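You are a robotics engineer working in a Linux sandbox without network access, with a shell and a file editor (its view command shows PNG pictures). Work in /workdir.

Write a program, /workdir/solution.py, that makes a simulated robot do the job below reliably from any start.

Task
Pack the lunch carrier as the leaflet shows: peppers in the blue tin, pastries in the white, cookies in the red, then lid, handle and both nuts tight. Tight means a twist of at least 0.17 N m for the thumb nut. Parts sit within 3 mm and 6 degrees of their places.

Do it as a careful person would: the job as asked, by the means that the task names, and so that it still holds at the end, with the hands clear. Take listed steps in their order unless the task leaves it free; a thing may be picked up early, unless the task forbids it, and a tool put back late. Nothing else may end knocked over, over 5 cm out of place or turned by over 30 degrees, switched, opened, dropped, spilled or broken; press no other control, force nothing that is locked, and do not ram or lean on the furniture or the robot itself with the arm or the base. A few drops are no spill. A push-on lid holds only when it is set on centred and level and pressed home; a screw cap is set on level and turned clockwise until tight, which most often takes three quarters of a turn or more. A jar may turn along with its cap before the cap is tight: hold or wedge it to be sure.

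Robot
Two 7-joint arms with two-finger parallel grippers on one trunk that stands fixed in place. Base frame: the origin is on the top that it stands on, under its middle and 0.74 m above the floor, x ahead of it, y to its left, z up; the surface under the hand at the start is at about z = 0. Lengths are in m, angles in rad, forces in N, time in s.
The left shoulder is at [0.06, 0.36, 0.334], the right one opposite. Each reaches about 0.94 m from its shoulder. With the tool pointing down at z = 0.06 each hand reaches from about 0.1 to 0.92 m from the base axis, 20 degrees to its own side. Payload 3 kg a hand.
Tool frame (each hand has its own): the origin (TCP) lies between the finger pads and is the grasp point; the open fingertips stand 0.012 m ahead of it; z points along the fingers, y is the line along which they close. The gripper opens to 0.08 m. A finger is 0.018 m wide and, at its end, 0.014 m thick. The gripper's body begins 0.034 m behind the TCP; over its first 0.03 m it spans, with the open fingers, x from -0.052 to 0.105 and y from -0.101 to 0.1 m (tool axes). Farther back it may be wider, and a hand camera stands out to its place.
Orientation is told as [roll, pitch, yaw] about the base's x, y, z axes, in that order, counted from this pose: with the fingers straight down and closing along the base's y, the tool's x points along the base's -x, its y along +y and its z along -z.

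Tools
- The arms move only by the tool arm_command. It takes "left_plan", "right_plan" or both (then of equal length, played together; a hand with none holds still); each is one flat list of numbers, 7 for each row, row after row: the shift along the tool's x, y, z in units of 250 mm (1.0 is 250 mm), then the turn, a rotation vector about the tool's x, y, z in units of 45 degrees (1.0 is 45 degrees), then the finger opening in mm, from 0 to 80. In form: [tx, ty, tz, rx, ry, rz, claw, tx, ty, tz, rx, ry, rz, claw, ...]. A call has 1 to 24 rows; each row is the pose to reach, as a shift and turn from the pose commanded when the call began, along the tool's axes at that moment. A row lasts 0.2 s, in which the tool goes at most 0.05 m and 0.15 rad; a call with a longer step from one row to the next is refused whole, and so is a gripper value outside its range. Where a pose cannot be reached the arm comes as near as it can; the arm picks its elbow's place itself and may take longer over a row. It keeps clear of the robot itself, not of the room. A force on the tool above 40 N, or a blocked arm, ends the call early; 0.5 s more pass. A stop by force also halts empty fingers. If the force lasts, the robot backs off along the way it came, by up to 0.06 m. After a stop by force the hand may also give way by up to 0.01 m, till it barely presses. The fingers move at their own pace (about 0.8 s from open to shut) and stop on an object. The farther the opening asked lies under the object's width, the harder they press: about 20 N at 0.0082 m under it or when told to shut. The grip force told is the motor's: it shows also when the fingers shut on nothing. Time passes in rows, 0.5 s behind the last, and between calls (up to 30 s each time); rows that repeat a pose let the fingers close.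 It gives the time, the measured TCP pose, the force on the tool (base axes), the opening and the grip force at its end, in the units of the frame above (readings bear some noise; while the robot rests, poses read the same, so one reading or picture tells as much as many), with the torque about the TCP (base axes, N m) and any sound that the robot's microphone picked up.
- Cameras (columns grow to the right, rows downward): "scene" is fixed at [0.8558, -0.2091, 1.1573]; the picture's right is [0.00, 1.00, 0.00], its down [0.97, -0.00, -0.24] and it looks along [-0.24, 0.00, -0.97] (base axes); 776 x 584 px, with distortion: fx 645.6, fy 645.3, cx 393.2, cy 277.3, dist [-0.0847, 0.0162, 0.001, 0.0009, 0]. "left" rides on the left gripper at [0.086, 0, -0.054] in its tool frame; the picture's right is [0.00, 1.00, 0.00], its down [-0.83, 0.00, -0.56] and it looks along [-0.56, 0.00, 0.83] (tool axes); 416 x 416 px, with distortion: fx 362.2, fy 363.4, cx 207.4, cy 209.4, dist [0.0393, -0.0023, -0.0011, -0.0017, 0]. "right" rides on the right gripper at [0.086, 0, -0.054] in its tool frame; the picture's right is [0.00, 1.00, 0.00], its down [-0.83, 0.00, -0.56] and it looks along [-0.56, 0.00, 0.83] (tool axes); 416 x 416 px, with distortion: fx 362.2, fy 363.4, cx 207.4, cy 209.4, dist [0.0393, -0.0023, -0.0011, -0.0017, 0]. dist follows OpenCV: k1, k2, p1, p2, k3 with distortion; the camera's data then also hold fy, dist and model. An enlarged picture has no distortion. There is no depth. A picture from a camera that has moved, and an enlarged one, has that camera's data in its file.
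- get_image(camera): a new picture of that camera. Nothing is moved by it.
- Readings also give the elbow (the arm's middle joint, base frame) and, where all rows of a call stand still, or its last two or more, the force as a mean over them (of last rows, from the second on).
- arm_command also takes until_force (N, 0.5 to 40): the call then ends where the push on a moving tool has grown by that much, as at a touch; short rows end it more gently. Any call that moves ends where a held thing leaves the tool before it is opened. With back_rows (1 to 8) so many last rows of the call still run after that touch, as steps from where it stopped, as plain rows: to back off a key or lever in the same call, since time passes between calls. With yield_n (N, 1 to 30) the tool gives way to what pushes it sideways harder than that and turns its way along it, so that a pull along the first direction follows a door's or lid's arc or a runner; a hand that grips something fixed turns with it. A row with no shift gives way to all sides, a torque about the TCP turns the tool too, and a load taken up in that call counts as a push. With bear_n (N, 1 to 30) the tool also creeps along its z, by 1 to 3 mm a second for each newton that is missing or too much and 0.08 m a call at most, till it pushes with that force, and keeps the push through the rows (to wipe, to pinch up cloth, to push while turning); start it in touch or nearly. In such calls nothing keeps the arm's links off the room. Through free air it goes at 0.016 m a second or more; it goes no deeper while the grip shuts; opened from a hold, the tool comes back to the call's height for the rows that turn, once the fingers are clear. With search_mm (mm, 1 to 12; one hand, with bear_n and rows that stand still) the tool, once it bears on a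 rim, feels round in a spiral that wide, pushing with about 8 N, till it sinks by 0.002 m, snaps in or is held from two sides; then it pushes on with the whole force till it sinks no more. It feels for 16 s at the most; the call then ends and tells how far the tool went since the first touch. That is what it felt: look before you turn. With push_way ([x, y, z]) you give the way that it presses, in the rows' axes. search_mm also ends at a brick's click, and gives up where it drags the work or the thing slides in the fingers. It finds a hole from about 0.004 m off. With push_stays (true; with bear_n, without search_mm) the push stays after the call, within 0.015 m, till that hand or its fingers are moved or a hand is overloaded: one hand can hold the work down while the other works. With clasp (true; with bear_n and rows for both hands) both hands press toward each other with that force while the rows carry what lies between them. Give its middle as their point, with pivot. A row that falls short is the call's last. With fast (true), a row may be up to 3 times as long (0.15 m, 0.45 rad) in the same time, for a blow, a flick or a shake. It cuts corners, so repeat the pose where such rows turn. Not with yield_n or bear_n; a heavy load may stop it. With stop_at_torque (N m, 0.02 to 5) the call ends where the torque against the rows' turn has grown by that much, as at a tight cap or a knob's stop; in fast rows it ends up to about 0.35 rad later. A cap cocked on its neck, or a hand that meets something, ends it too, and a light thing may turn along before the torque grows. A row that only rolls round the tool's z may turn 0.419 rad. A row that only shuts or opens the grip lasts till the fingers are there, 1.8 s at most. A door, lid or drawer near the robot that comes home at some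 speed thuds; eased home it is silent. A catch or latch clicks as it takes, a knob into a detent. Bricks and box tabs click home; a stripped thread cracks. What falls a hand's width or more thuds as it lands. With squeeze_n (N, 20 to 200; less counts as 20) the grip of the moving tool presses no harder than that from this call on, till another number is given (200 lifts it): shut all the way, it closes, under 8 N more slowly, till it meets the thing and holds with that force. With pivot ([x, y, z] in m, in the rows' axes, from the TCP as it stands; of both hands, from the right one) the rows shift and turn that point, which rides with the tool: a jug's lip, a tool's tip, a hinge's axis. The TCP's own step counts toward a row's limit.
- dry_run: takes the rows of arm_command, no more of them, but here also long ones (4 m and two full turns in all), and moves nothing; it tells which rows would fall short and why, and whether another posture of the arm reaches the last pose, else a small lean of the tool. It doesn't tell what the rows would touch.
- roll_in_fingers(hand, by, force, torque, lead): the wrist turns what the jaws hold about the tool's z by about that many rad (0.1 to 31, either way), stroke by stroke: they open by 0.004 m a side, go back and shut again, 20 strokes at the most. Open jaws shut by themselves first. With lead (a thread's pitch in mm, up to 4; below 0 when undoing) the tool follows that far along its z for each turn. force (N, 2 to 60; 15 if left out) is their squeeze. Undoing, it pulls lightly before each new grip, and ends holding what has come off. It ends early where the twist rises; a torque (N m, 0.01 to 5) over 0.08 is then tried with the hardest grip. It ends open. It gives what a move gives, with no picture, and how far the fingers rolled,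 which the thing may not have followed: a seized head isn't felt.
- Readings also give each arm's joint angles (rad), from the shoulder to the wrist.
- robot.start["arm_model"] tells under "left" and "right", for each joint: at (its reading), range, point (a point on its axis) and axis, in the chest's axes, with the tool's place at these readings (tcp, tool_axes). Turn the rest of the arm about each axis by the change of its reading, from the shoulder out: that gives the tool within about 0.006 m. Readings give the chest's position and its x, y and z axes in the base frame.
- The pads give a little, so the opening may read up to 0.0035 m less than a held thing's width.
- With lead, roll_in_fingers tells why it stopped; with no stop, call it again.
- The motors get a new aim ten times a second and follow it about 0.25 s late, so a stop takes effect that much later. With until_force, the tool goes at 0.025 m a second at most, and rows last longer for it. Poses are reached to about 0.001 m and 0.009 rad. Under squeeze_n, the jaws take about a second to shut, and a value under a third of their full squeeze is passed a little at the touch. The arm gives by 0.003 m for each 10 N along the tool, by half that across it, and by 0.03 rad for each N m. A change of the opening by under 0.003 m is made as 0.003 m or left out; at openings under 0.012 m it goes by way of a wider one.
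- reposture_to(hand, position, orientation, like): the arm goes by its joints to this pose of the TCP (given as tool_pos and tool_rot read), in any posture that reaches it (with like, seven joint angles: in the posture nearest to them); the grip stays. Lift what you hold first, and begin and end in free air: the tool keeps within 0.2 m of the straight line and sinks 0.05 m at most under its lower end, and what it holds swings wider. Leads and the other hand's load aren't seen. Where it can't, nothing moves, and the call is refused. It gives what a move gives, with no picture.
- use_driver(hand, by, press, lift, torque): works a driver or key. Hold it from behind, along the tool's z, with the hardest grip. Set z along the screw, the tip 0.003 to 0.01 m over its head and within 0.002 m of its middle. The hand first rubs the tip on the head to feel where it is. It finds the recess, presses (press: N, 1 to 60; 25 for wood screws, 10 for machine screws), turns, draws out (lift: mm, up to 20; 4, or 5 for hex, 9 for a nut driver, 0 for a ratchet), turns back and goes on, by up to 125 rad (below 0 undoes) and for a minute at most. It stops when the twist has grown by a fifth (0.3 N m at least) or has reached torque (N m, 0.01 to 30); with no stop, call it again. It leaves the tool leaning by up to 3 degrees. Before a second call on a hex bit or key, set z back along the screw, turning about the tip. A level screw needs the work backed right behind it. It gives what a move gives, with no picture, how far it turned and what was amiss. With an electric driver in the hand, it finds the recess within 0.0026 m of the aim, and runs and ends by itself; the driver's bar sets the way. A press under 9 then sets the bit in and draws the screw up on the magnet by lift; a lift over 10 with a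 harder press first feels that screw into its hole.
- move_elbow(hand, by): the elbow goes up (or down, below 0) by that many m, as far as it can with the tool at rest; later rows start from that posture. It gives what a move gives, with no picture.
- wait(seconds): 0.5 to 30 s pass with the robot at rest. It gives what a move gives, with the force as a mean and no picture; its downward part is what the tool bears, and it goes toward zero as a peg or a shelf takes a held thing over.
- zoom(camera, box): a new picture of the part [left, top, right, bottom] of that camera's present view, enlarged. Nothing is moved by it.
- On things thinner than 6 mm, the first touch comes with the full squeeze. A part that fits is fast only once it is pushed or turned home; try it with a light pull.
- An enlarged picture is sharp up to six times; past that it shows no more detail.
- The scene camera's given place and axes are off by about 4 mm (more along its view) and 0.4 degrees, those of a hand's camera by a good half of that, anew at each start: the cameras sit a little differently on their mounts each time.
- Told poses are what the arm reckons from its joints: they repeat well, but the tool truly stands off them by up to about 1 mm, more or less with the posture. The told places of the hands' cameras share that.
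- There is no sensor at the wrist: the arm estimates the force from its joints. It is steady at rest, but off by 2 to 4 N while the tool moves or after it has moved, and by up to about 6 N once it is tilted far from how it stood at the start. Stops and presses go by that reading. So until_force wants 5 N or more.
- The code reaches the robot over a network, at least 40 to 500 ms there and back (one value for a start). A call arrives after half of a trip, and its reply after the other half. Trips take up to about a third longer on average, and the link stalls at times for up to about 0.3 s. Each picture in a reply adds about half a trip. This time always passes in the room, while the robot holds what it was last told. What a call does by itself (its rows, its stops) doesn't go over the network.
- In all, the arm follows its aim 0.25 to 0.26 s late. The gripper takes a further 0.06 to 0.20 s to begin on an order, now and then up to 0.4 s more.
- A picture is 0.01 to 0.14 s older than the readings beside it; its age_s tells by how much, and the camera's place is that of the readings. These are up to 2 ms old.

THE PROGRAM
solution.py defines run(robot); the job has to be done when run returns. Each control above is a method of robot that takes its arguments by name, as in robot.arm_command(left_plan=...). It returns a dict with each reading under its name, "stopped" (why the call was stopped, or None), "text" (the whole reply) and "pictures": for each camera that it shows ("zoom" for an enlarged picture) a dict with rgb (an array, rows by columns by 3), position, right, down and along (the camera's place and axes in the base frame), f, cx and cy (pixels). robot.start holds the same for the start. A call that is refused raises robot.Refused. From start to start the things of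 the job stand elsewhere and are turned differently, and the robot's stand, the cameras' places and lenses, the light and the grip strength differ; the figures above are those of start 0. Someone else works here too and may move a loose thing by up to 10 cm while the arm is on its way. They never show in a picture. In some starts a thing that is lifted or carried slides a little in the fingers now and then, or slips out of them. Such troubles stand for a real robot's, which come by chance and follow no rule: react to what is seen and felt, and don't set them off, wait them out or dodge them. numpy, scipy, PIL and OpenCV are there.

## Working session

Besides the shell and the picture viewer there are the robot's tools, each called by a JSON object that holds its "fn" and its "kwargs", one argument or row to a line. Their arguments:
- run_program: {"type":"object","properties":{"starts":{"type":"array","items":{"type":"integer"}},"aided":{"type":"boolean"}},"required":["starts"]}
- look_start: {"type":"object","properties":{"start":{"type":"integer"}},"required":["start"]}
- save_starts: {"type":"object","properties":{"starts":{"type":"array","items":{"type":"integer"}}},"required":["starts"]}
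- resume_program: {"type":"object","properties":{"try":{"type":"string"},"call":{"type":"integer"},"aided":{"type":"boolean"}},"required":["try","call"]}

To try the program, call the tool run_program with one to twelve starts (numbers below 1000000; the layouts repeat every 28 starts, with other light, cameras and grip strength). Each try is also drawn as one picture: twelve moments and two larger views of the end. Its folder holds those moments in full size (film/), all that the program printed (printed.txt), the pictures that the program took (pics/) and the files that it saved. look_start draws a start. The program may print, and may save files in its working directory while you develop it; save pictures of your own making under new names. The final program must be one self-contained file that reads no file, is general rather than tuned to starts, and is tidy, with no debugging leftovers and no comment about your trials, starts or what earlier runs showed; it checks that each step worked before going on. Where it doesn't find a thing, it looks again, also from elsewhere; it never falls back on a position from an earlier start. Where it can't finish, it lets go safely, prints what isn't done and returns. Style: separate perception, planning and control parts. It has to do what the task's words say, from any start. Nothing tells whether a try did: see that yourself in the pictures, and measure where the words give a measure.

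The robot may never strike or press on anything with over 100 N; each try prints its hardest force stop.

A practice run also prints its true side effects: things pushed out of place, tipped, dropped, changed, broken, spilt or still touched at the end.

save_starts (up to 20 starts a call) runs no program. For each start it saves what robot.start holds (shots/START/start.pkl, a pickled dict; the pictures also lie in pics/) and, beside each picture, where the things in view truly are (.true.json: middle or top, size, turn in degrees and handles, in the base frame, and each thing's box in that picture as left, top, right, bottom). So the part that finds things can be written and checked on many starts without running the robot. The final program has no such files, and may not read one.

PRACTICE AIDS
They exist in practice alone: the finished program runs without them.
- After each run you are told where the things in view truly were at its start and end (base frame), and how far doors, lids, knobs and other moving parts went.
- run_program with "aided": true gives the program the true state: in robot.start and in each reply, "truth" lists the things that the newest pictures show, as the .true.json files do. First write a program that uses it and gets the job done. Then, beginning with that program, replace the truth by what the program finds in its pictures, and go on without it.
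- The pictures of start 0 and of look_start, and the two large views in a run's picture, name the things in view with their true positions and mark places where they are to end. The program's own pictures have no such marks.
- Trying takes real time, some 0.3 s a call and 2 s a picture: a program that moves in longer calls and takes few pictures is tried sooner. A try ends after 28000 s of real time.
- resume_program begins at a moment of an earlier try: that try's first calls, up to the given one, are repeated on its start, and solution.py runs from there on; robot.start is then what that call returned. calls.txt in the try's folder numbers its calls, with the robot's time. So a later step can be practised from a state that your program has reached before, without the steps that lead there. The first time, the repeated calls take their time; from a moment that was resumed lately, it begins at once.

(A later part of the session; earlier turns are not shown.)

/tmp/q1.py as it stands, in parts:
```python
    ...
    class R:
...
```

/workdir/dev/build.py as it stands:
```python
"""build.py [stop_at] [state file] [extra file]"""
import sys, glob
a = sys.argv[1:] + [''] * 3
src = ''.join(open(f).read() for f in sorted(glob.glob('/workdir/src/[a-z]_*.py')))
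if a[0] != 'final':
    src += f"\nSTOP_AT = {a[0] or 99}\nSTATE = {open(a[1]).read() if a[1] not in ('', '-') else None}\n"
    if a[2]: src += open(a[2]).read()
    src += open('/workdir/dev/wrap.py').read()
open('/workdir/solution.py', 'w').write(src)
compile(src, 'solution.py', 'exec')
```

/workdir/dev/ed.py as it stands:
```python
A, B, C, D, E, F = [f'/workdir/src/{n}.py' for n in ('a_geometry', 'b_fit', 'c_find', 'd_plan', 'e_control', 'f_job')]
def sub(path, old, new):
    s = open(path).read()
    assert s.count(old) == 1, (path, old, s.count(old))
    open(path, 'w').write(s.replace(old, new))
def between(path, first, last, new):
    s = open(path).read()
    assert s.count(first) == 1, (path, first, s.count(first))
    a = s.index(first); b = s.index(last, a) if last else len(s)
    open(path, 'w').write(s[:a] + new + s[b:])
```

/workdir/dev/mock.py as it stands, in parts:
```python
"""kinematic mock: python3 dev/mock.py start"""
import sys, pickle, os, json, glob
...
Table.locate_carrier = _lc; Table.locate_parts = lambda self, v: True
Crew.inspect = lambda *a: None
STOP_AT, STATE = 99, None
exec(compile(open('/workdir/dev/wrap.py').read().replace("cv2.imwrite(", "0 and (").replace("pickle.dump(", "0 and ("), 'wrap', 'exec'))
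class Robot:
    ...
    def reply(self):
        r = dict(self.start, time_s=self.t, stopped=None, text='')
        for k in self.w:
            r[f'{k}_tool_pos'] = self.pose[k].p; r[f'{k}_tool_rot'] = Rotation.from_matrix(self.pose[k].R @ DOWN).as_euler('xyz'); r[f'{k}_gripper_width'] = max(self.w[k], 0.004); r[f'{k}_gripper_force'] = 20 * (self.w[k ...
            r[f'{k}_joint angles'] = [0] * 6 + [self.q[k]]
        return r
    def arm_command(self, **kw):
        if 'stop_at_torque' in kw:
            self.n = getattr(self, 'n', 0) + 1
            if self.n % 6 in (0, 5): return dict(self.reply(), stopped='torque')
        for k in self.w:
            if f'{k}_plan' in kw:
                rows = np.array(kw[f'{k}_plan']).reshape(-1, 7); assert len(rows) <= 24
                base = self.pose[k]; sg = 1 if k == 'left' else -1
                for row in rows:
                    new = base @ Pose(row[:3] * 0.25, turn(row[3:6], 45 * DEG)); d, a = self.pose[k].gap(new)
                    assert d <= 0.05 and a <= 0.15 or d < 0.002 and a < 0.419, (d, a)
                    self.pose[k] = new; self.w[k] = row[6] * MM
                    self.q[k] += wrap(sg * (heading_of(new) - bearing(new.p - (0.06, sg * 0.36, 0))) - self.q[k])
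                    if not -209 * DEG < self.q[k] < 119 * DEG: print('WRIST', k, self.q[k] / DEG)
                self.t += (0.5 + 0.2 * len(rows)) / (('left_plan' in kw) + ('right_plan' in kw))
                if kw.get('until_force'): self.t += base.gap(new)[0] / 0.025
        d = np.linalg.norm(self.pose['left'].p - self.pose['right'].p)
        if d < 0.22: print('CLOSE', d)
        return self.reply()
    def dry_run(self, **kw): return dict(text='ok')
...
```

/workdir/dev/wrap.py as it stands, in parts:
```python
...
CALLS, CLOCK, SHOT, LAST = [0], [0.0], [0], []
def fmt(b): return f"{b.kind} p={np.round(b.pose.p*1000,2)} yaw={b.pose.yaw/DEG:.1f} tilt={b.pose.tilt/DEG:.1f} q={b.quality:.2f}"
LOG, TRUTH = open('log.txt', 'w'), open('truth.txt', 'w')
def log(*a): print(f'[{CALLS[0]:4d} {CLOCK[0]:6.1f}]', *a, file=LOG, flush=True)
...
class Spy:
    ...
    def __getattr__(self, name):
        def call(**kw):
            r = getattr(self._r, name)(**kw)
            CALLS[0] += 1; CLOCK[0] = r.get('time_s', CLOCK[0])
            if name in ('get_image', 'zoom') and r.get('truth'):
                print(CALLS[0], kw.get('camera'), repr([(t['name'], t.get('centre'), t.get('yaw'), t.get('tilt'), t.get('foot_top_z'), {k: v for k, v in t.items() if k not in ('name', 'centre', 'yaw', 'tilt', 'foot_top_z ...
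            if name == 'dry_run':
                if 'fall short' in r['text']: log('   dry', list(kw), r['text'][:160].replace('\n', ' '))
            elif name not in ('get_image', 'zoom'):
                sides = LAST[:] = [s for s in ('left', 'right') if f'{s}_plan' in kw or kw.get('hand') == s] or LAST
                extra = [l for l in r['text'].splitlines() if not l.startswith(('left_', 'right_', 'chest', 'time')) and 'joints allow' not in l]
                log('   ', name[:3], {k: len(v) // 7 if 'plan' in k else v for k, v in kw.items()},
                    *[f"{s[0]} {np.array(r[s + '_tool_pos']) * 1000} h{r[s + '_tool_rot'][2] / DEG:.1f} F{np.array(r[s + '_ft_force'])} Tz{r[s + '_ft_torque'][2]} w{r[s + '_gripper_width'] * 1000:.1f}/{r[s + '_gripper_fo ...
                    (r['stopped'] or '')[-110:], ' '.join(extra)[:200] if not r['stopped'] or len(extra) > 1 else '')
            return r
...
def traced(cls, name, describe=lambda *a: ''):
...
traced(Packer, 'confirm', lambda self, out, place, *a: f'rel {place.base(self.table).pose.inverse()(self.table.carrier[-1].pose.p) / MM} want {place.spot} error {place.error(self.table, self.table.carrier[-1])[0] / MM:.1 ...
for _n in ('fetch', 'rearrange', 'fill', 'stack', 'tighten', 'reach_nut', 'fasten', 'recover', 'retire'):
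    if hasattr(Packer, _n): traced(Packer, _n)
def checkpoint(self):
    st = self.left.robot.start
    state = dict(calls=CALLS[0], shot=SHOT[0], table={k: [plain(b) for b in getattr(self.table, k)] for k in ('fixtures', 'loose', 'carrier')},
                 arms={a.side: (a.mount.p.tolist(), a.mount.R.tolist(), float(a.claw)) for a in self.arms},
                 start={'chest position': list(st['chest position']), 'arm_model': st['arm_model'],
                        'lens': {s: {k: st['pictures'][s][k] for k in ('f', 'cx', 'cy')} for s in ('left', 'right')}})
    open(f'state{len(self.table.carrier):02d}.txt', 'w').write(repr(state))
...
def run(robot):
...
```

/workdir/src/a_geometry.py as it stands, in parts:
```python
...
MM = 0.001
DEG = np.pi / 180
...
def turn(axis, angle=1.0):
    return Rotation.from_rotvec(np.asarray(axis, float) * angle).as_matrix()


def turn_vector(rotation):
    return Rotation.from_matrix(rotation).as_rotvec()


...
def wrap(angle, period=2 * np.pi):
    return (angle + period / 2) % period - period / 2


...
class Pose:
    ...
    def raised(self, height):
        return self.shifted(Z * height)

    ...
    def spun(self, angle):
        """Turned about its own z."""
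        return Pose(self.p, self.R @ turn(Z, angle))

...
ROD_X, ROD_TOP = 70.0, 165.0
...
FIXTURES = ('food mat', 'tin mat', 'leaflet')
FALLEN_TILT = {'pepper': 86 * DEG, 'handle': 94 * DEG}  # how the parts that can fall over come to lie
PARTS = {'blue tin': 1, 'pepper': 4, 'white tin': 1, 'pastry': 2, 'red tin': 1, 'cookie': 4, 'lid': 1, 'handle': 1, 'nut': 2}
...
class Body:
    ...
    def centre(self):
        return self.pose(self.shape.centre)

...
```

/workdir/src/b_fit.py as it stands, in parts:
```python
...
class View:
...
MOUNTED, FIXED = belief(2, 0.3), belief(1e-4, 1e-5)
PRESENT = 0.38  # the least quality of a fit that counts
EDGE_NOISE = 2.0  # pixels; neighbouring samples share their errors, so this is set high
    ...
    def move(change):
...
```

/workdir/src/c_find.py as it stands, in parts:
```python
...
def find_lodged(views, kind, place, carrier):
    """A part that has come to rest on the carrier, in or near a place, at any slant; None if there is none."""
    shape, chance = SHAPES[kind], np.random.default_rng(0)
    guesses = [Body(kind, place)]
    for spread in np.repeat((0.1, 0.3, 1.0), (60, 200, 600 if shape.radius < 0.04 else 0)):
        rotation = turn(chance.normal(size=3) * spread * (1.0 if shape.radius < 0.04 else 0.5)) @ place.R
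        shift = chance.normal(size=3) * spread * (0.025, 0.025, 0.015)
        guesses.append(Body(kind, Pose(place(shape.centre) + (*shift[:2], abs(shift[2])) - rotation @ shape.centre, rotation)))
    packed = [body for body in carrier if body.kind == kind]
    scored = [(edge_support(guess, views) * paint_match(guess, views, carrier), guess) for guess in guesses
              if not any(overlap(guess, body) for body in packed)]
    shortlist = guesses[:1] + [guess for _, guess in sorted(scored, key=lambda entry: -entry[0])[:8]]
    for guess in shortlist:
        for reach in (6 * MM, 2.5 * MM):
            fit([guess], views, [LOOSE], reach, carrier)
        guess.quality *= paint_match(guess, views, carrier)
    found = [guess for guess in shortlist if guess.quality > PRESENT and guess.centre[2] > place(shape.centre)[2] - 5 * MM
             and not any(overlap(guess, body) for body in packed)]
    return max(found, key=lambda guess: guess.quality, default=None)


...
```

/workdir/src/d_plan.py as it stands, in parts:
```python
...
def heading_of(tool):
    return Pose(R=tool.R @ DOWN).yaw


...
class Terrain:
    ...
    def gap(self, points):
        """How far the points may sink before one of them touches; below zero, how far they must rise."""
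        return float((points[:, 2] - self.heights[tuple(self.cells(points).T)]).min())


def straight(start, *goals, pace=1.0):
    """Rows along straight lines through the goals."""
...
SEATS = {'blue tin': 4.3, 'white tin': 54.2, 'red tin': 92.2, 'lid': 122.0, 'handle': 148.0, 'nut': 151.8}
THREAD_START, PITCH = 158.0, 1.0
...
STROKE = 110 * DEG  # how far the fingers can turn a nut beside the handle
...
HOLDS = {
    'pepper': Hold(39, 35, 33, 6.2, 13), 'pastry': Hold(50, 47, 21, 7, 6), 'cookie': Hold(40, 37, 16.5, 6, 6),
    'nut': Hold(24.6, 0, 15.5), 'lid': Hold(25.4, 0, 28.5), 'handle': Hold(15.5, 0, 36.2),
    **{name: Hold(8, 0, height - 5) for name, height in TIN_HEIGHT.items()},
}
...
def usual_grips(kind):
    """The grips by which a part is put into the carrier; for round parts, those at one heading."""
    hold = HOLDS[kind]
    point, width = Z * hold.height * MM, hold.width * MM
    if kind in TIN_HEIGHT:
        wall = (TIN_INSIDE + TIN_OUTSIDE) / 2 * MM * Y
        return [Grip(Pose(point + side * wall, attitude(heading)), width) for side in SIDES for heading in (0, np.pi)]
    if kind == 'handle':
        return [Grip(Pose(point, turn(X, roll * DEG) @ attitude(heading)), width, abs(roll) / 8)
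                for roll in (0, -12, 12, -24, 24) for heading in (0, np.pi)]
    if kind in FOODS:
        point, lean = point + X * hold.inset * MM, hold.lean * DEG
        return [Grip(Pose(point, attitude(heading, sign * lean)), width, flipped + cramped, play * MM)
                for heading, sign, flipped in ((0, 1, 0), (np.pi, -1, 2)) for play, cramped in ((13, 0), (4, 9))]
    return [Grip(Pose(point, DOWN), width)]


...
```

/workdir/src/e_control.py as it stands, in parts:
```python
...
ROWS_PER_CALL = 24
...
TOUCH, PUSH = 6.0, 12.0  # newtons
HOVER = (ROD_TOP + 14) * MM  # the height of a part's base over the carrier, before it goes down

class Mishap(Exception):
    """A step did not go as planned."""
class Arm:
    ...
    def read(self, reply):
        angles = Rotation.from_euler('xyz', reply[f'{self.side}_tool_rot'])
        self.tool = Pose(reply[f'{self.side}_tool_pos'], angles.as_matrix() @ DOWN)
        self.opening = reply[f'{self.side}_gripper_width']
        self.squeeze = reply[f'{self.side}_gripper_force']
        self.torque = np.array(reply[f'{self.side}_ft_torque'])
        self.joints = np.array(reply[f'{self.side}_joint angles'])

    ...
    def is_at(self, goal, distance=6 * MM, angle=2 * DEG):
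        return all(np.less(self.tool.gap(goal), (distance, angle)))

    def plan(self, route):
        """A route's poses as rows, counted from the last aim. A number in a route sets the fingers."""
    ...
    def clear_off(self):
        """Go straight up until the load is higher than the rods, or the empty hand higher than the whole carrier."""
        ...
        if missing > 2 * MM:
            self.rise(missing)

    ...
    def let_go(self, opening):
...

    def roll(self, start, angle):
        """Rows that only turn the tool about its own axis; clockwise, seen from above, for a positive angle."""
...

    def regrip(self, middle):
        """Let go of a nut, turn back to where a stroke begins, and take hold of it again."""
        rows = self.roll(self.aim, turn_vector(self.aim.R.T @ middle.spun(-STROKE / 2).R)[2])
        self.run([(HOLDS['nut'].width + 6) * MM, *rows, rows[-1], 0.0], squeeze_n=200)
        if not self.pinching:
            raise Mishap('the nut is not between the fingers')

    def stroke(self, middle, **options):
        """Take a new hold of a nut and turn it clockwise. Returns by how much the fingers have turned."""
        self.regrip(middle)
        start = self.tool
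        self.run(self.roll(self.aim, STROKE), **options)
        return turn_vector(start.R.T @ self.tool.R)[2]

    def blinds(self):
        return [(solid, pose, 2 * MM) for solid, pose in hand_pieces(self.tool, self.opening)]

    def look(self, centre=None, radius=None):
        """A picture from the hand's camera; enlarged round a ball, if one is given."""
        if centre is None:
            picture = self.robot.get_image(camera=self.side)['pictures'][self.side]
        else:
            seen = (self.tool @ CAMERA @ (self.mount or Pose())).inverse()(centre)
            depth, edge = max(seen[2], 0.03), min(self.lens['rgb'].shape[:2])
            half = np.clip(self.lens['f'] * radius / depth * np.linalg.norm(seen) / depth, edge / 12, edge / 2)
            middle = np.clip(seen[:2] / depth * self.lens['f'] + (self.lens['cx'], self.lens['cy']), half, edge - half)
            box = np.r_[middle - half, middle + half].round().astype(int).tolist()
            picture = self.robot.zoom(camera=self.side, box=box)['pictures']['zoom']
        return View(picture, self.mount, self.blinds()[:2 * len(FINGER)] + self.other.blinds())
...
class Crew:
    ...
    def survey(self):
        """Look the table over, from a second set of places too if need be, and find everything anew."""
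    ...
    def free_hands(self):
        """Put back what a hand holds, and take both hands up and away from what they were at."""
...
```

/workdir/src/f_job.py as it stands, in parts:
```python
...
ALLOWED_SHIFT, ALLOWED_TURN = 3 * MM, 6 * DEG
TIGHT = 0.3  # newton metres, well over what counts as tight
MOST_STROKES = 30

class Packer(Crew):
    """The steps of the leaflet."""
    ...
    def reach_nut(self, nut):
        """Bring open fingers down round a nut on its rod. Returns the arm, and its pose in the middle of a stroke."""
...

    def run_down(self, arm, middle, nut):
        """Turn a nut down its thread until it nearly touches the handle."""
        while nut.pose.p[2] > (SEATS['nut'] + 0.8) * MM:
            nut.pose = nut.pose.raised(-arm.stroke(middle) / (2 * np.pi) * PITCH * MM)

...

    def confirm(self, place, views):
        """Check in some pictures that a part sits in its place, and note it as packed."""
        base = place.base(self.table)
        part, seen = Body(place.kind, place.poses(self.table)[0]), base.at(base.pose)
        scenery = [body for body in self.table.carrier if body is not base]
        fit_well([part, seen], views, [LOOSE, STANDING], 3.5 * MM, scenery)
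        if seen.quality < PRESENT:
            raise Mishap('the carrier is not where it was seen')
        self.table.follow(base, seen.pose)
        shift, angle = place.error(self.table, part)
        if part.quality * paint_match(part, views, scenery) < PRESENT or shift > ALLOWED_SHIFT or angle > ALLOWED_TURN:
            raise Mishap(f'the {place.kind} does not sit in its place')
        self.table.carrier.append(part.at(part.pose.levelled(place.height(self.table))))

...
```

{"fn": "run_program", "kwargs": {
  "starts": [10],
  "aided": true
}}

```text
start 10: the program ran to its end; ended at 8 s after 4 calls; force stops 0; side effects: none; picture: runs/021_start10/film.png
truly, at the start (base frame, m): carrier frame middle [0.47, -0.08, 0.082], turned 90.0 degrees; blue food tin middle [0.636, -0.246, 0.036], turned 45.0 degrees; white food tin middle [0.611, -0.514, 0.03], turned -33.0 degrees; red food tin middle [0.403, -0.296, 0.026], turned -14.0 degrees; stuffed pepper middle [0.662, 0.053, 0.029], turned -100.0 degrees; stuffed pepper middle [0.651, 0.162, 0.029], turned -125.0 degrees; stuffed pepper middle [0.639, 0.327, 0.029], turned -42.0 degrees; stuffed pepper middle [0.535, 0.308, 0.029], turned 1.0 degrees; coiled pastry middle [0.555, 0.085, 0.019], turned 90.0 degrees; coiled pastry middle [0.554, 0.196, 0.019], turned 159.0 degrees; syrup cookie middle [0.478, 0.08, 0.019], turned 90.0 degrees; syrup cookie middle [0.478, 0.158, 0.019], turned 90.0 degrees; syrup cookie middle [0.46, 0.222, 0.019], turned -154.0 degrees; syrup cookie middle [0.503, 0.387, 0.011], turned -82.0 degrees; carrier lid middle [0.411, -0.463, 0.021], turned 113.0 degrees; carrier handle middle [0.385, 0.136, 0.03], turned 108.0 degrees
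truly, at the end (base frame, m): carrier frame middle [0.47, -0.08, 0.082], turned 90.0 degrees; blue food tin middle [0.636, -0.246, 0.036], turned 45.0 degrees; white food tin middle [0.611, -0.514, 0.03], turned -33.0 degrees; red food tin middle [0.403, -0.296, 0.026], turned -14.0 degrees; stuffed pepper middle [0.662, 0.053, 0.029], turned -100.0 degrees; stuffed pepper middle [0.651, 0.162, 0.029], turned -125.0 degrees; stuffed pepper middle [0.639, 0.327, 0.029], turned -42.0 degrees; stuffed pepper middle [0.535, 0.308, 0.029], turned 1.0 degrees; coiled pastry middle [0.555, 0.085, 0.019], turned 90.0 degrees; coiled pastry middle [0.554, 0.196, 0.019], turned 159.0 degrees; syrup cookie middle [0.478, 0.08, 0.019], turned 90.0 degrees; syrup cookie middle [0.478, 0.158, 0.019], turned 90.0 degrees; syrup cookie middle [0.46, 0.222, 0.019], turned -154.0 degrees; syrup cookie middle [0.503, 0.387, 0.011], turned -82.0 degrees; carrier lid middle [0.411, -0.463, 0.021], turned 113.0 degrees; carrier handle middle [0.385, 0.136, 0.03], turned 108.0 degrees
16 every row is in reach ['left_joint angles: [0.12, 0.426, 0.251, 2.232, -0.209, 0.506, -1.302]', 'left_elbow: [0.2589, 0.3151, 0.5891]', 'right_joint angles: [-0.042, -0.346, -0.257, 2.37, -0.096, 1.108, -0.244]', 'right_elbow: [0.0269, -0.3801, 0.6581]'] None [0.564 0.153 0.085] [ 0.48  -0.5    0.354]
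9 every row is in reach ['left_joint angles: [0.564, 0.499, 0.372, 1.775, -0.225, 0.911, -0.541]', 'left_elbow: [0.2291, 0.218, 0.575]', 'right_joint angles: [0.339, -1.162, -0.34, 2.932, 0.042, 1.063, -0.911]', 'right_elbow: [-0.175, -0.472, 0.5311]'] None [ 0.47  -0.15   0.195] [ 0.338 -0.308  0.364]
```

```bash
cd /workdir; python3 - <<'EOF'
import sys; sys.path.insert(0, 'dev')
from ed import *
sub(C, """    if kind == 'handle':
        return spun(0, 180, 5)""", """    if kind == 'nut':
        return spun(0, 1, 1) + spun(0, 180, 20, turn(Y, FALLEN_TILT[kind]))
    if kind == 'handle':
        return spun(0, 180, 5)""")
sub(A, "FALLEN_TILT = {'pepper': 86 * DEG, 'handle': 94 * DEG}", "FALLEN_TILT = {'pepper': 86 * DEG, 'nut': 90 * DEG, 'handle': 94 * DEG}")
sub(C, "found = [guess for guess in shortlist if guess.quality > PRESENT and guess.centre[2]", "found = [guess for guess in shortlist if guess.quality > CERTAIN and guess.centre[2]")
sub(B, "PRESENT = 0.38  # the least quality of a fit that counts", "PRESENT, CERTAIN = 0.38, 0.5  # the least quality of a fit that counts: for an expected pose, and for any pose")
between(E, "    def regrip(self, middle):", "    def blinds(self):", '''    def regrip(self, middle):
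        """Let go of a nut, turn back to where a stroke begins, and take hold of it again."""
        rows = self.roll(self.aim, turn_vector(self.aim.R.T @ middle.spun(-STROKE / 2).R)[2])
        self.run([OFF_NUT, *rows, rows[-1], 0.0], squeeze_n=200)
        if not self.pinching:
            raise Mishap('the nut is not between the fingers')

    def stroke(self, middle):
        """Take a new hold of a nut and turn it clockwise. Returns whether its ribs were felt to slip past the pads."""
        self.regrip(middle)
        before = self.opening
        if self.run(self.roll(self.aim, STROKE)):
            raise Mishap('the turn of a nut was stopped')
        return abs(self.opening - before) > 0.3 * MM

    def twist(self, middle):
        """Turn a nut in small steps until it resists. Returns the torque that it bears, read against open fingers."""
        self.regrip(middle)
        before = self.torque[2]
        for _ in range(int(STROKE / TWIST_STEP)):
            self.run([self.aim.spun(TWIST_STEP)])
            if self.torque[2] - before > 1.5 * TIGHT:
                break
        held = self.torque[2]
        self.let_go(OFF_NUT)
        return held - self.torque[2]

''')
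sub(E, "HOVER = (ROD_TOP + 14) * MM", "TIGHT = 0.17  # newton metres\nTWIST_STEP = 9 * DEG\nOFF_NUT = (HOLDS['nut'].width + 6) * MM  # the opening at which the fingers pass round a nut\nHOVER = (ROD_TOP + 14) * MM")
between(F, "    def run_down(self", "    def confirm(self", '''    def tighten(self, arm, middle):
        """Turn a nut that is near the handle until the fingers slip on it and it bears the twist that is asked for."""
        for _ in range(MOST_STROKES):
            if arm.stroke(middle) and arm.twist(middle) > TIGHT:
                arm.stroke(middle)
                return
        raise Mishap('a nut does not get tight')

    def screw(self, nut, tight):
        """Run a nut down its thread until it nearly touches the handle, and tighten it if asked to."""
        arm, middle = self.reach_nut(nut)
        while nut.pose.p[2] > (SEATS['nut'] + 0.8) * MM:
            arm.stroke(middle)
            nut.pose = nut.pose.raised(-STROKE / (2 * np.pi) * PITCH * MM)
        if tight:
            self.tighten(arm, middle)
        arm.let_go(OFF_NUT)
        arm.clear_off()

    def fasten(self):
        """Tighten both nuts. The handle rocks on the lid's knob, so both are run down before either is tightened."""
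        first, second = self.table.carrier[-2:]
        for nut, tight in ((second, False), (first, True), (second, True)):
            for attempt in range(ATTEMPTS):
                try:
                    if attempt:
                        self.free_hands()
                        self.survey()
                    self.screw(nut, tight)
                    break
                except (Mishap, self.robot.Refused) as trouble:
                    print(f'While turning a nut: {trouble}.')

''')
sub(F, "TIGHT = 0.3  # newton metres, well over what counts as tight\nMOST_STROKES = 30", "MOST_STROKES = 10")
sub('dev/wrap.py', """w{r[s + '_gripper_width'] * 1000:.1f}/{r[s + '_gripper_force']}" for s in sides],""", """w{r[s + '_gripper_width'] * 1000:.1f}/{r[s + '_gripper_force']}" for s in sides],""")
sub('dev/wrap.py', "            if name == 'dry_run':\n", "            if 'left_joint angles' in r: print(CALLS[0], r['left_joint angles'], r['right_joint angles'], file=JOINTS, flush=True)\n            if name == 'dry_run':\n")
sub('dev/wrap.py', "LOG, TRUTH = open('log.txt', 'w'), open('truth.txt', 'w')", "LOG, TRUTH, JOINTS = open('log.txt', 'w'), open('truth.txt', 'w'), open('joints.txt', 'w')")
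sub('dev/wrap.py', "def checkpoint(self):", '''_play = play
def play(routes, **options):
    plans = {arm: arm.plan(route[:ROWS_PER_CALL]) for arm, route in routes.items()}
    ends = {arm: ([p for p in route[:ROWS_PER_CALL] if isinstance(p, Pose)] or [None])[-1] for arm, route in routes.items()}
    stopped = _play(routes, **options)
    for arm, end in ends.items():
        if end and not stopped and not arm.is_at(end, 4 * MM, 2 * DEG):
            log('STALL', arm.side, 'want', end.p / MM, f'h{heading_of(end) / DEG:.0f}', 'gap', arm.tool.gap(end)[0] / MM, arm.tool.gap(end)[1] / DEG, arm.joints, arm.other.joints,
                arm.robot.dry_run(**{f'{arm.side}_plan': np.ravel(arm.plan(straight(arm.aim, end)[:24])).tolist()})['text'][:400])
    return stopped
traced(Arm, 'twist', lambda self, out, *a: f'{out:.2f}')
def checkpoint(self):''')
sub('dev/wrap.py', "'reach_nut', 'fasten'", "'screw', 'fasten'")
sub('dev/mock.py', """        if 'stop_at_torque' in kw:
            self.n = getattr(self, 'n', 0) + 1
            if self.n % 6 in (0, 5): return dict(self.reply(), stopped='torque')
""", "")
sub('dev/mock.py', "Crew.inspect = lambda *a: None", "Crew.inspect = lambda *a: None\nfor _n in ('stroke', 'twist'): setattr(Arm, _n, lambda self, m, f=getattr(Arm, _n): (f(self, m), 1)[1])")
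EOF
cat > dev/x7.py <<'EOF'
_fasten = Packer.fasten
def fasten(self):
    checkpoint(self)
    _fasten(self)
    log('EXPERIMENT')
    try:
        arm, middle = self.reach_nut(self.table.carrier[-1])
        arm.regrip(middle)
        for k in range(12): arm.run([arm.aim.spun(TWIST_STEP)])
        arm.let_go(OFF_NUT)
        arm.regrip(middle)
        r = arm.robot.roll_in_fingers(hand=arm.side, by=1.2, force=60, torque=0.2, lead=1.0)
        log('ROLL', r['text'].replace('\n', ' | ')[-700:], r['stopped'])
        arm.read(r); arm.aim, arm.claw = arm.tool, arm.opening
        arm.clear_off()
    except Exception: log(traceback.format_exc())
Packer.fasten = fasten
EOF
timeout 300 python3 dev/mock.py 10 | tail -3; grep -E "MISHAP|STALL|Trace" /tmp/mock/10/log.txt | head; python3 dev/build.py 99 - dev/x7.py
```

```text
The carrier is packed.
[492 617] end
cpu 39.445219380000005
```

{"fn": "run_program", "kwargs": {
  "starts": [10,0,22,13],
  "aided": true
}}

```text
start 10: the program ran to its end; ended at 1155 s after 563 calls; force stops 0; side effects: none; picture: runs/022_start10/film.png
truly, at the start (base frame, m): carrier frame middle [0.47, -0.08, 0.082], turned 90.0 degrees; blue food tin middle [0.636, -0.246, 0.036], turned 45.0 degrees; white food tin middle [0.611, -0.514, 0.03], turned -33.0 degrees; red food tin middle [0.403, -0.296, 0.026], turned -14.0 degrees; stuffed pepper middle [0.662, 0.053, 0.029], turned -100.0 degrees; stuffed pepper middle [0.651, 0.162, 0.029], turned -125.0 degrees; stuffed pepper middle [0.639, 0.327, 0.029], turned -42.0 degrees; stuffed pepper middle [0.535, 0.308, 0.029], turned 1.0 degrees; coiled pastry middle [0.555, 0.085, 0.019], turned 90.0 degrees; coiled pastry middle [0.554, 0.196, 0.019],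 turned 159.0 degrees; syrup cookie middle [0.478, 0.08, 0.019], turned 90.0 degrees; syrup cookie middle [0.478, 0.158, 0.019], turned 90.0 degrees; syrup cookie middle [0.46, 0.222, 0.019], turned -154.0 degrees; syrup cookie middle [0.503, 0.387, 0.011], turned -82.0 degrees; carrier lid middle [0.411, -0.463, 0.021], turned 113.0 degrees; carrier handle middle [0.385, 0.136, 0.03], turned 108.0 degrees
truly, at the end (base frame, m): carrier frame middle [0.473, -0.075, 0.082], turned 86.0 degrees; blue food tin middle [0.473, -0.075, 0.032], turned 86.0 degrees; white food tin middle [0.474, -0.074, 0.076], turned -94.0 degrees; red food tin middle [0.474, -0.075, 0.11], turned 86.0 degrees; carrier lid middle [0.473, -0.075, 0.135], turned 168.0 degrees; carrier handle middle [0.473, -0.074, 0.17], turned 85.0 degrees; thumb nut middle [0.478, -0.005, 0.157], turned 9.0 degrees; thumb nut middle [0.468, -0.145, 0.159], turned 173.0 degrees; tin board middle [0.52, -0.375, 0.004], turned 90.0 degrees; teal t-shirt middle [0.184, -0.561, 0.031], its own corners (two of the hem, then the upper outer ends) [[0.15, -0.533, 0.002], [0.208, -0.544, 0.001], [0.27, -0.529, 0.001], [0.136, -0.598, 0.001]], the middle of its top edge [0.241, -0.576, 0.022], 20% lying open
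The carrier is packed.
[563 1155] end

start 0: the program ran to its end; ended at 1215 s after 684 calls; force stops 0; side effects: none; picture: runs/022_start0/film.png
truly, at the start (base frame, m): carrier frame middle [0.47, -0.183, 0.082], turned 16.0 degrees; blue food tin middle [0.604, -0.414, 0.036], turned 4.0 degrees; white food tin middle [0.617, -0.621, 0.03], turned 69.0 degrees; red food tin middle [0.377, -0.409, 0.026], turned 169.0 degrees; stuffed pepper middle [0.638, -0.098, 0.019], turned 173.0 degrees; stuffed pepper middle [0.564, -0.059, 0.029], turned 96.0 degrees; stuffed pepper middle [0.562, 0.189, 0.029], turned -83.0 degrees; stuffed pepper middle [0.544, 0.296, 0.019], turned 3.0 degrees; coiled pastry middle [0.565, 0.056, 0.019], turned 19.0 degrees; coiled pastry middle [0.397, 0.249, 0.019], turned -128.0 degrees; syrup cookie middle [0.48, -0.044, 0.019], turned 160.0 degrees; syrup cookie middle [0.479, 0.059, 0.019], turned 91.0 degrees; syrup cookie middle [0.494, 0.151, 0.019], turned 100.0 degrees; syrup cookie middle [0.477, 0.257, 0.019], turned -14.0 degrees; carrier lid middle [0.398, -0.55, 0.021], turned -179.0 degrees; carrier handle middle [0.409, 0.06, 0.03], turned 91.0 degrees
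truly, at the end (base frame, m): carrier frame middle [0.471, -0.181, 0.082], turned 14.0 degrees; blue food tin middle [0.471, -0.18, 0.032], turned 14.0 degrees; white food tin middle [0.472, -0.182, 0.076], turned -166.0 degrees; red food tin middle [0.471, -0.181, 0.11], turned -166.0 degrees; carrier lid middle [0.472, -0.181, 0.135], turned -165.0 degrees; carrier handle middle [0.472, -0.18, 0.17], turned 14.0 degrees; thumb nut middle [0.539, -0.164, 0.158], turned 95.0 degrees; thumb nut middle [0.403, -0.198, 0.158], turned -104.0 degrees; tin board middle [0.52, -0.475, 0.004], turned 90.0 degrees
While packing a pepper: the hand is held down.
The carrier is packed.
[684 1215] end

start 22: the program ran to its end; ended at 529 s after 411 calls; force stops 0; side effects: none; picture: runs/022_start22/film.png
truly, at the start (base frame, m): carrier frame middle [0.419, -0.203, 0.082], turned -165.0 degrees; blue food tin middle [0.64, -0.367, 0.036], turned 26.0 degrees; white food tin middle [0.634, -0.599, 0.03], turned -52.0 degrees; red food tin middle [0.276, -0.382, 0.018], turned 14.0 degrees; stuffed pepper middle [0.67, -0.051, 0.029], turned -57.0 degrees; stuffed pepper middle [0.655, 0.054, 0.029], turned 22.0 degrees; stuffed pepper middle [0.474, 0.148, 0.029], turned 73.0 degrees; stuffed pepper middle [0.631, 0.243, 0.029], turned -102.0 degrees; coiled pastry middle [0.583, -0.022, 0.019], turned -76.0 degrees; coiled pastry middle [0.567, 0.107, 0.019], turned 164.0 degrees; syrup cookie middle [0.507, -0.036, 0.019], turned -62.0 degrees; syrup cookie middle [0.497, 0.043, 0.019], turned -174.0 degrees; syrup cookie middle [0.545, 0.288, 0.014], turned 57.0 degrees; syrup cookie middle [0.42, 0.209, 0.019], turned 35.0 degrees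; carrier lid middle [0.396, -0.592, 0.021], turned 1.0 degrees; carrier handle middle [0.347, 0.107, 0.009], turned -85.0 degrees
truly, at the end (base frame, m): carrier frame middle [0.419, -0.203, 0.082], turned -165.0 degrees; blue food tin middle [0.419, -0.203, 0.032], turned 15.0 degrees; white food tin middle [0.418, -0.202, 0.076], turned 15.0 degrees; red food tin middle [0.276, -0.382, 0.018], turned 14.0 degrees; coiled pastry middle [0.445, -0.193, 0.071], turned -106.0 degrees; coiled pastry middle [0.392, -0.208, 0.071], turned -146.0 degrees; syrup cookie middle [0.507, -0.036, 0.019], turned -62.0 degrees; syrup cookie middle [0.497, 0.043, 0.019], turned -174.0 degrees; syrup cookie middle [0.545, 0.288, 0.013], turned 57.0 degrees; syrup cookie middle [0.42, 0.209, 0.019], turned 35.0 degrees; carrier lid middle [0.396, -0.592, 0.021], turned 1.0 degrees; carrier handle middle [0.347, 0.107, 0.009], turned -85.0 degrees; thumb nut middle [0.509, 0.225, 0.014], turned -20.0 degrees; thumb nut middle [0.643, 0.161, 0.014], turned 76.0 degrees; tin board middle [0.509, -0.507, 0.004], turned 87.0 degrees
While packing a red tin: there is no room for the hand at the red tin.
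While packing a red tin: there is no room for the hand at the red tin.
While packing a red tin: there is no room for the hand at the red tin.
While packing a red tin: there is no room for the hand at the red tin.
Not packed: red tin, cookie, cookie, cookie, cookie, lid, handle, nut, nut
[411 529] end

start 13: the program ran to its end; ended at 465 s after 264 calls; force stops 0; side effects: none; picture: runs/022_start13/film.png
truly, at the start (base frame, m): carrier frame middle [0.536, -0.18, 0.082], turned 19.0 degrees; blue food tin middle [0.599, -0.381, 0.036], turned -104.0 degrees; white food tin middle [0.614, -0.604, 0.03], turned 115.0 degrees; red food tin middle [0.319, -0.393, 0.023], turned 155.0 degrees; stuffed pepper middle [0.641, -0.049, 0.029], turned -110.0 degrees; stuffed pepper middle [0.63, 0.058, 0.029], turned 90.0 degrees; stuffed pepper middle [0.65, 0.119, 0.029], turned 17.0 degrees; stuffed pepper middle [0.59, 0.201, 0.029], turned 109.0 degrees; coiled pastry middle [0.555, -0.015, 0.019], turned 90.0 degrees; coiled pastry middle [0.548, 0.094, 0.019], turned -169.0 degrees; syrup cookie middle [0.459, -0.019, 0.019], turned -38.0 degrees; syrup cookie middle [0.478, 0.058, 0.019], turned 90.0 degrees; syrup cookie middle [0.415, 0.182, 0.019], turned -64.0 degrees; syrup cookie middle [0.489, 0.276, 0.016], turned 105.0 degrees; carrier lid middle [0.411, -0.622, 0.021], turned 38.0 degrees; carrier handle middle [0.388, 0.042, 0.03], turned 90.0 degrees
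truly, at the end (base frame, m): carrier frame middle [0.536, -0.18, 0.082], turned 19.0 degrees; blue food tin middle [0.536, -0.18, 0.032], turned -161.0 degrees; white food tin middle [0.535, -0.18, 0.076], turned -161.0 degrees; red food tin middle [0.319, -0.393, 0.023], turned 155.0 degrees; coiled pastry middle [0.562, -0.171, 0.071], turned 65.0 degrees; coiled pastry middle [0.508, -0.189, 0.071], turned -135.0 degrees; syrup cookie middle [0.459, -0.019, 0.019], turned -37.0 degrees; syrup cookie middle [0.478, 0.058, 0.019], turned 90.0 degrees; syrup cookie middle [0.415, 0.182, 0.019], turned -64.0 degrees; syrup cookie middle [0.489, 0.276, 0.016], turned 105.0 degrees; carrier lid middle [0.411, -0.622, 0.021], turned 38.0 degrees; carrier handle middle [0.388, 0.042, 0.03], turned 90.0 degrees; thumb nut middle [0.428, 0.247, 0.014], turned -99.0 degrees; thumb nut middle [0.597, 0.274, 0.01], turned -111.0 degrees; tin board middle [0.502, -0.476, 0.004], turned 90.0 degrees
While packing a red tin: a hand did not get to its goal.
While packing a red tin: a hand did not get to its goal.
While packing a red tin: a hand did not get to its goal.
While packing a red tin: a hand did not get to its goal.
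Not packed: red tin, cookie, cookie, cookie, cookie, lid, handle, nut, nut
[264 465] end
```

```bash
cd /workdir; for s in 10 0 22 13; do echo "== $s"; grep -E "STALL|MISHAP|dry |twist ->|ROLL|EXPERIMENT" runs/022_start$s/log.txt | cut -c1-520 | awk '!seen[substr($0,16,90)]++' | head -14; done
```

```text
== 10
[ 339  698.9]    dry ['left_plan'] left hand would fall short: row 9, 10, 11 (row 9: joint 1 at its end (1 is at the shoulder); short by 0.004 m and 0.0 rad; another posture of the arm reaches th
[ 340  698.9]    dry ['left_plan'] left hand would fall short: row 10, 11 (row 10: joint 1 at its end (1 is at the shoulder); short by 0.044 m and 0.314 rad; another posture of the arm reaches th
[ 382  781.8]    dry ['left_plan'] left hand would fall short: row 8, 9, 10, 11 (row 8: joint 1, 7 at its end (1 is at the shoulder); short by 0.015 m and 0.035 rad; another posture of the arm re
[ 460  950.5]    dry ['left_plan'] left hand would fall short: row 7, 8, 9, 10, 11 (row 7: joint 1 at its end (1 is at the shoulder); short by 0.005 m and 0.035 rad; another posture of the arm re
[ 517 1074.6] twist -> 0.37 cpu 0.1
[ 535 1102.9] twist -> 0.29 cpu 0.0
[ 539 1110.0] EXPERIMENT
[ 561 1149.2] ROLL gripper_force: 0.1 | left_joint angles: [2.683, -0.7, -1.908, 2.142, -0.852, 0.935, 0.246] | left_elbow: [0.2958, 0.3901, 0.5579] | right_tool_pos: [0.3384, -0.3076, 0.3638] | right_tool_rot: [0.007, -0.447, 1.044] | right_ft_force: [0.7, 1.8, 0.4] | right_mean force: [0.69, 1.86, 0.34] | right_ft_torque: [-0.26, 0.21, 0.11] | right_gripper_width: 0.0302 | right_gripper_force: 0.1 | right_joint angles: [2.358, 1.265, -2.634, 2.84, 0.927, 1.59, -1.689] | right_elbow: [-0.11, -0.1339, 0.4981] | che
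== 0
[ 122  286.3] STALL left want [641.26 -62.11  31.24] h87 gap 6.028405767666934 0.603355530017998 [ 1.13  1.3  -0.79  1.01  0.44  1.29  2.07] [ 0.69 -1.54 -0.88  2.8  -0.64  1.4  -0.62] every row is in reach
[ 124  288.5] MISHAP in pick the hand is held down
[ 417  768.8] STALL left want [ 402.27 -201.58  170.11] h-165 gap 4.291843380418357 0.13481533370848395 [ 1.27  0.52 -0.27  1.77  0.16  0.87 -1.95] [-0.22 -0.98 -0.2   2.83  0.29  1.21 -1.48] every row is in reach
[ 420  771.2] STALL left want [ 402.26 -201.4   216.27] h-165 gap 4.906112731181589 0.2291831180523291 [ 1.26  0.47 -0.27  1.75  0.13  0.94 -1.93] [-0.22 -0.98 -0.2   2.83  0.29  1.21 -1.48] every row is in reach
[ 444  807.5] STALL left want [ 539.9  -163.08  168.9 ] h-164 gap 5.129253441396971 0.12750566625280274 [ 0.93  0.66 -0.12  1.54  0.07  0.93 -2.07] [-0.2  -0.99 -0.21  2.84  0.28  1.2  -1.46] every row is in reach
[ 447  810.0] STALL left want [ 540.4  -163.26  216.59] h-164 gap 4.251127488345392 0.020053522829578865 [ 0.92  0.61 -0.11  1.52  0.05  1.   -2.06] [-0.2  -0.99 -0.21  2.84  0.28  1.2  -1.46] every row is in reach
[ 551 1035.6] twist -> 0.34 cpu 0.1
[ 577 1067.5] twist -> 0.11 cpu 0.1
[ 593 1086.7] twist -> 0.09 cpu 0.1
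[ 609 1106.1] twist -> 0.12 cpu 0.1
[ 641 1144.1] twist -> -0.04 cpu 0.1
[ 656 1162.4] twist -> 0.19 cpu 0.1
[ 660 1169.5] EXPERIMENT
[ 682 1208.6] ROLL 22] | left_gripper_width: 0.0357 | left_gripper_force: 0.1 | left_joint angles: [0.721, 0.677, 0.136, 1.517, -0.103, 0.955, -1.606] | left_elbow: [0.2489, 0.1792, 0.5291] | right_tool_pos: [0.6029, -0.4102, 0.3632] | right_tool_rot: [-0.002, -0.452, 2.093] | right_ft_force: [0.2, 0.8, -0.3] | right_mean force: [0.09, 0.78, -0.42] | right_ft_torque: [-0.06, -0.05, 0.12] | right_gripper_width: 0.038 | right_gripper_force: 0.1 | right_joint angles: [0.161, 0.166, -0.401, 1.77, 0.384, 1.55, -2.414] |
== 22
[ 193  377.1]    dry ['right_plan'] right hand would fall short: row 10, 11 (row 10: joint 4 at its end (1 is at the shoulder); short by 0.03 m and 0.122 rad; another posture of the arm reaches th
[ 195  377.1]    dry ['right_plan'] right hand would fall short: row 11 (row 11: joint 2, 4 at its end (1 is at the shoulder); short by 0.168 m and 0.0 rad; another posture of the arm reaches the 
[ 197  377.1]    dry ['right_plan'] right hand would fall short: row 9, 10, 11 (row 9: the arm would meet the robot's body; short by 0.021 m and 0.105 rad; no clear posture reaches the last pose f
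[ 199  377.1]    dry ['right_plan'] right hand would fall short: row 10, 11 (row 10: the arm would meet the robot's body; short by 0.008 m and 0.035 rad; another posture of the arm reaches the las
[ 239  377.1] MISHAP in rearrange there is no room for the hand at the red tin
== 13
[ 184  352.5]    dry ['right_plan'] right hand would fall short: row 1, 2, 3, 4, 5, 6, 7, 8, 9, 10, 11, 12 (row 1: the arm would meet the robot's body; short by 0.009 m and 0.122 rad; no clear pos
[ 184  352.5] STALL right want [ 272.87 -326.35  247.62] h-57 gap 103.12597962956845 86.90536348240018 [ 0.61 -1.6  -0.92  3.03 -0.92  1.74  0.  ] [ 0.66 -0.47  0.06  2.6   0.3   0.6  -0.54] right hand would fall short: row 1, 2, 3, 4, 5, 6, 7, 8, 9, 10, 11, 12 (row 1: the arm would meet the robot's body; short by 0.009 m and 0.122 rad; no clear posture reaches the last pose from here; it does with the tool turned by [-0.14, 0.227, 0.017] rad about the base axes)
[ 186  353.7] STALL right want [ 272.87 -326.35  247.62] h-57 gap 103.13976460142989 86.90508798035162 [ 0.61 -1.6  -0.92  3.03 -0.92  1.74  0.  ] [ 0.66 -0.47  0.06  2.6   0.3   0.6  -0.54] right hand would fall short: row 1, 2, 3, 4, 5, 6, 7, 8, 9, 10, 11, 12 (row 1: the arm would meet the robot's body; short by 0.009 m and 0.122 rad; no clear posture reaches the last pose from here; it does with the tool turned by [-0.14, 0.227, 0.017] rad about the base axes)
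[ 194  358.4] MISHAP in inspect a hand did not get to its goal
[ 207  385.8] STALL right want [ 272.9  -326.41  247.61] h-57 gap 103.66816959539395 86.0211101891325 [ 0.6  -1.58 -0.91  3.03 -0.92  1.73  0.01] [0.37 0.54 0.15 1.24 0.22 1.9  0.54] right hand would fall short: row 1, 2, 3, 4, 5, 6, 7, 8, 9, 10, 11, 12 (row 1: the arm would meet the robot's body; short by 0.009 m and 0.122 rad; no clear posture reaches the last pose from here; it does with the tool turned by [-0.14, 0.227, 0.017] rad about the base axes)
[ 209  387.0] STALL right want [ 272.9  -326.41  247.61] h-57 gap 103.66816959539395 86.07840562345285 [ 0.6  -1.58 -0.91  3.03 -0.92  1.73  0.01] [0.37 0.54 0.15 1.24 0.22 1.9  0.54] right hand would fall short: row 1, 2, 3, 4, 5, 6, 7, 8, 9, 10, 11, 12 (row 1: the arm would meet the robot's body; short by 0.009 m and 0.122 rad; no clear posture reaches the last pose from here; it does with the tool turned by [-0.14, 0.227, 0.017] rad about the base axes)
[ 230  420.7] STALL right want [ 272.78 -326.26  247.63] h-57 gap 103.97688820700938 86.70238543580983 [ 0.59 -1.59 -0.92  3.03 -0.92  1.73 -0.01] [0.4  0.53 0.11 1.23 0.24 1.9  0.53] right hand would fall short: row 1, 2, 3, 4, 5, 6, 7, 8, 9, 10, 11, 12 (row 1: the arm would meet the robot's body; short by 0.009 m and 0.122 rad; no clear posture reaches the last pose from here; it does with the tool turned by [-0.14, 0.227, 0.017] rad about the base axes)
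[ 253  455.4] STALL right want [ 272.84 -326.23  247.62] h-57 gap 103.45285571840753 86.13276415107755 [ 0.6  -1.59 -0.92  3.03 -0.92  1.74  0.01] [0.46 0.53 0.03 1.24 0.27 1.9  0.51] right hand would fall short: row 1, 2, 3, 4, 5, 6, 7, 8, 9, 10, 11, 12 (row 1: the arm would meet the robot's body; short by 0.009 m and 0.122 rad; no clear posture reaches the last pose from here; it does with the tool turned by [-0.14, 0.227, 0.017] rad about the base axes)
[ 255  456.6] STALL right want [ 272.84 -326.23  247.62] h-57 gap 103.55209502837819 86.25167858269499 [ 0.6  -1.59 -0.92  3.03 -0.92  1.74  0.01] [0.46 0.53 0.03 1.24 0.27 1.9  0.51] right hand would fall short: row 1, 2, 3, 4, 5, 6, 7, 8, 9, 10, 11, 12 (row 1: the arm would meet the robot's body; short by 0.009 m and 0.122 rad; no clear posture reaches the last pose from here; it does with the tool turned by [-0.14, 0.227, 0.017] rad about the base axes)
```

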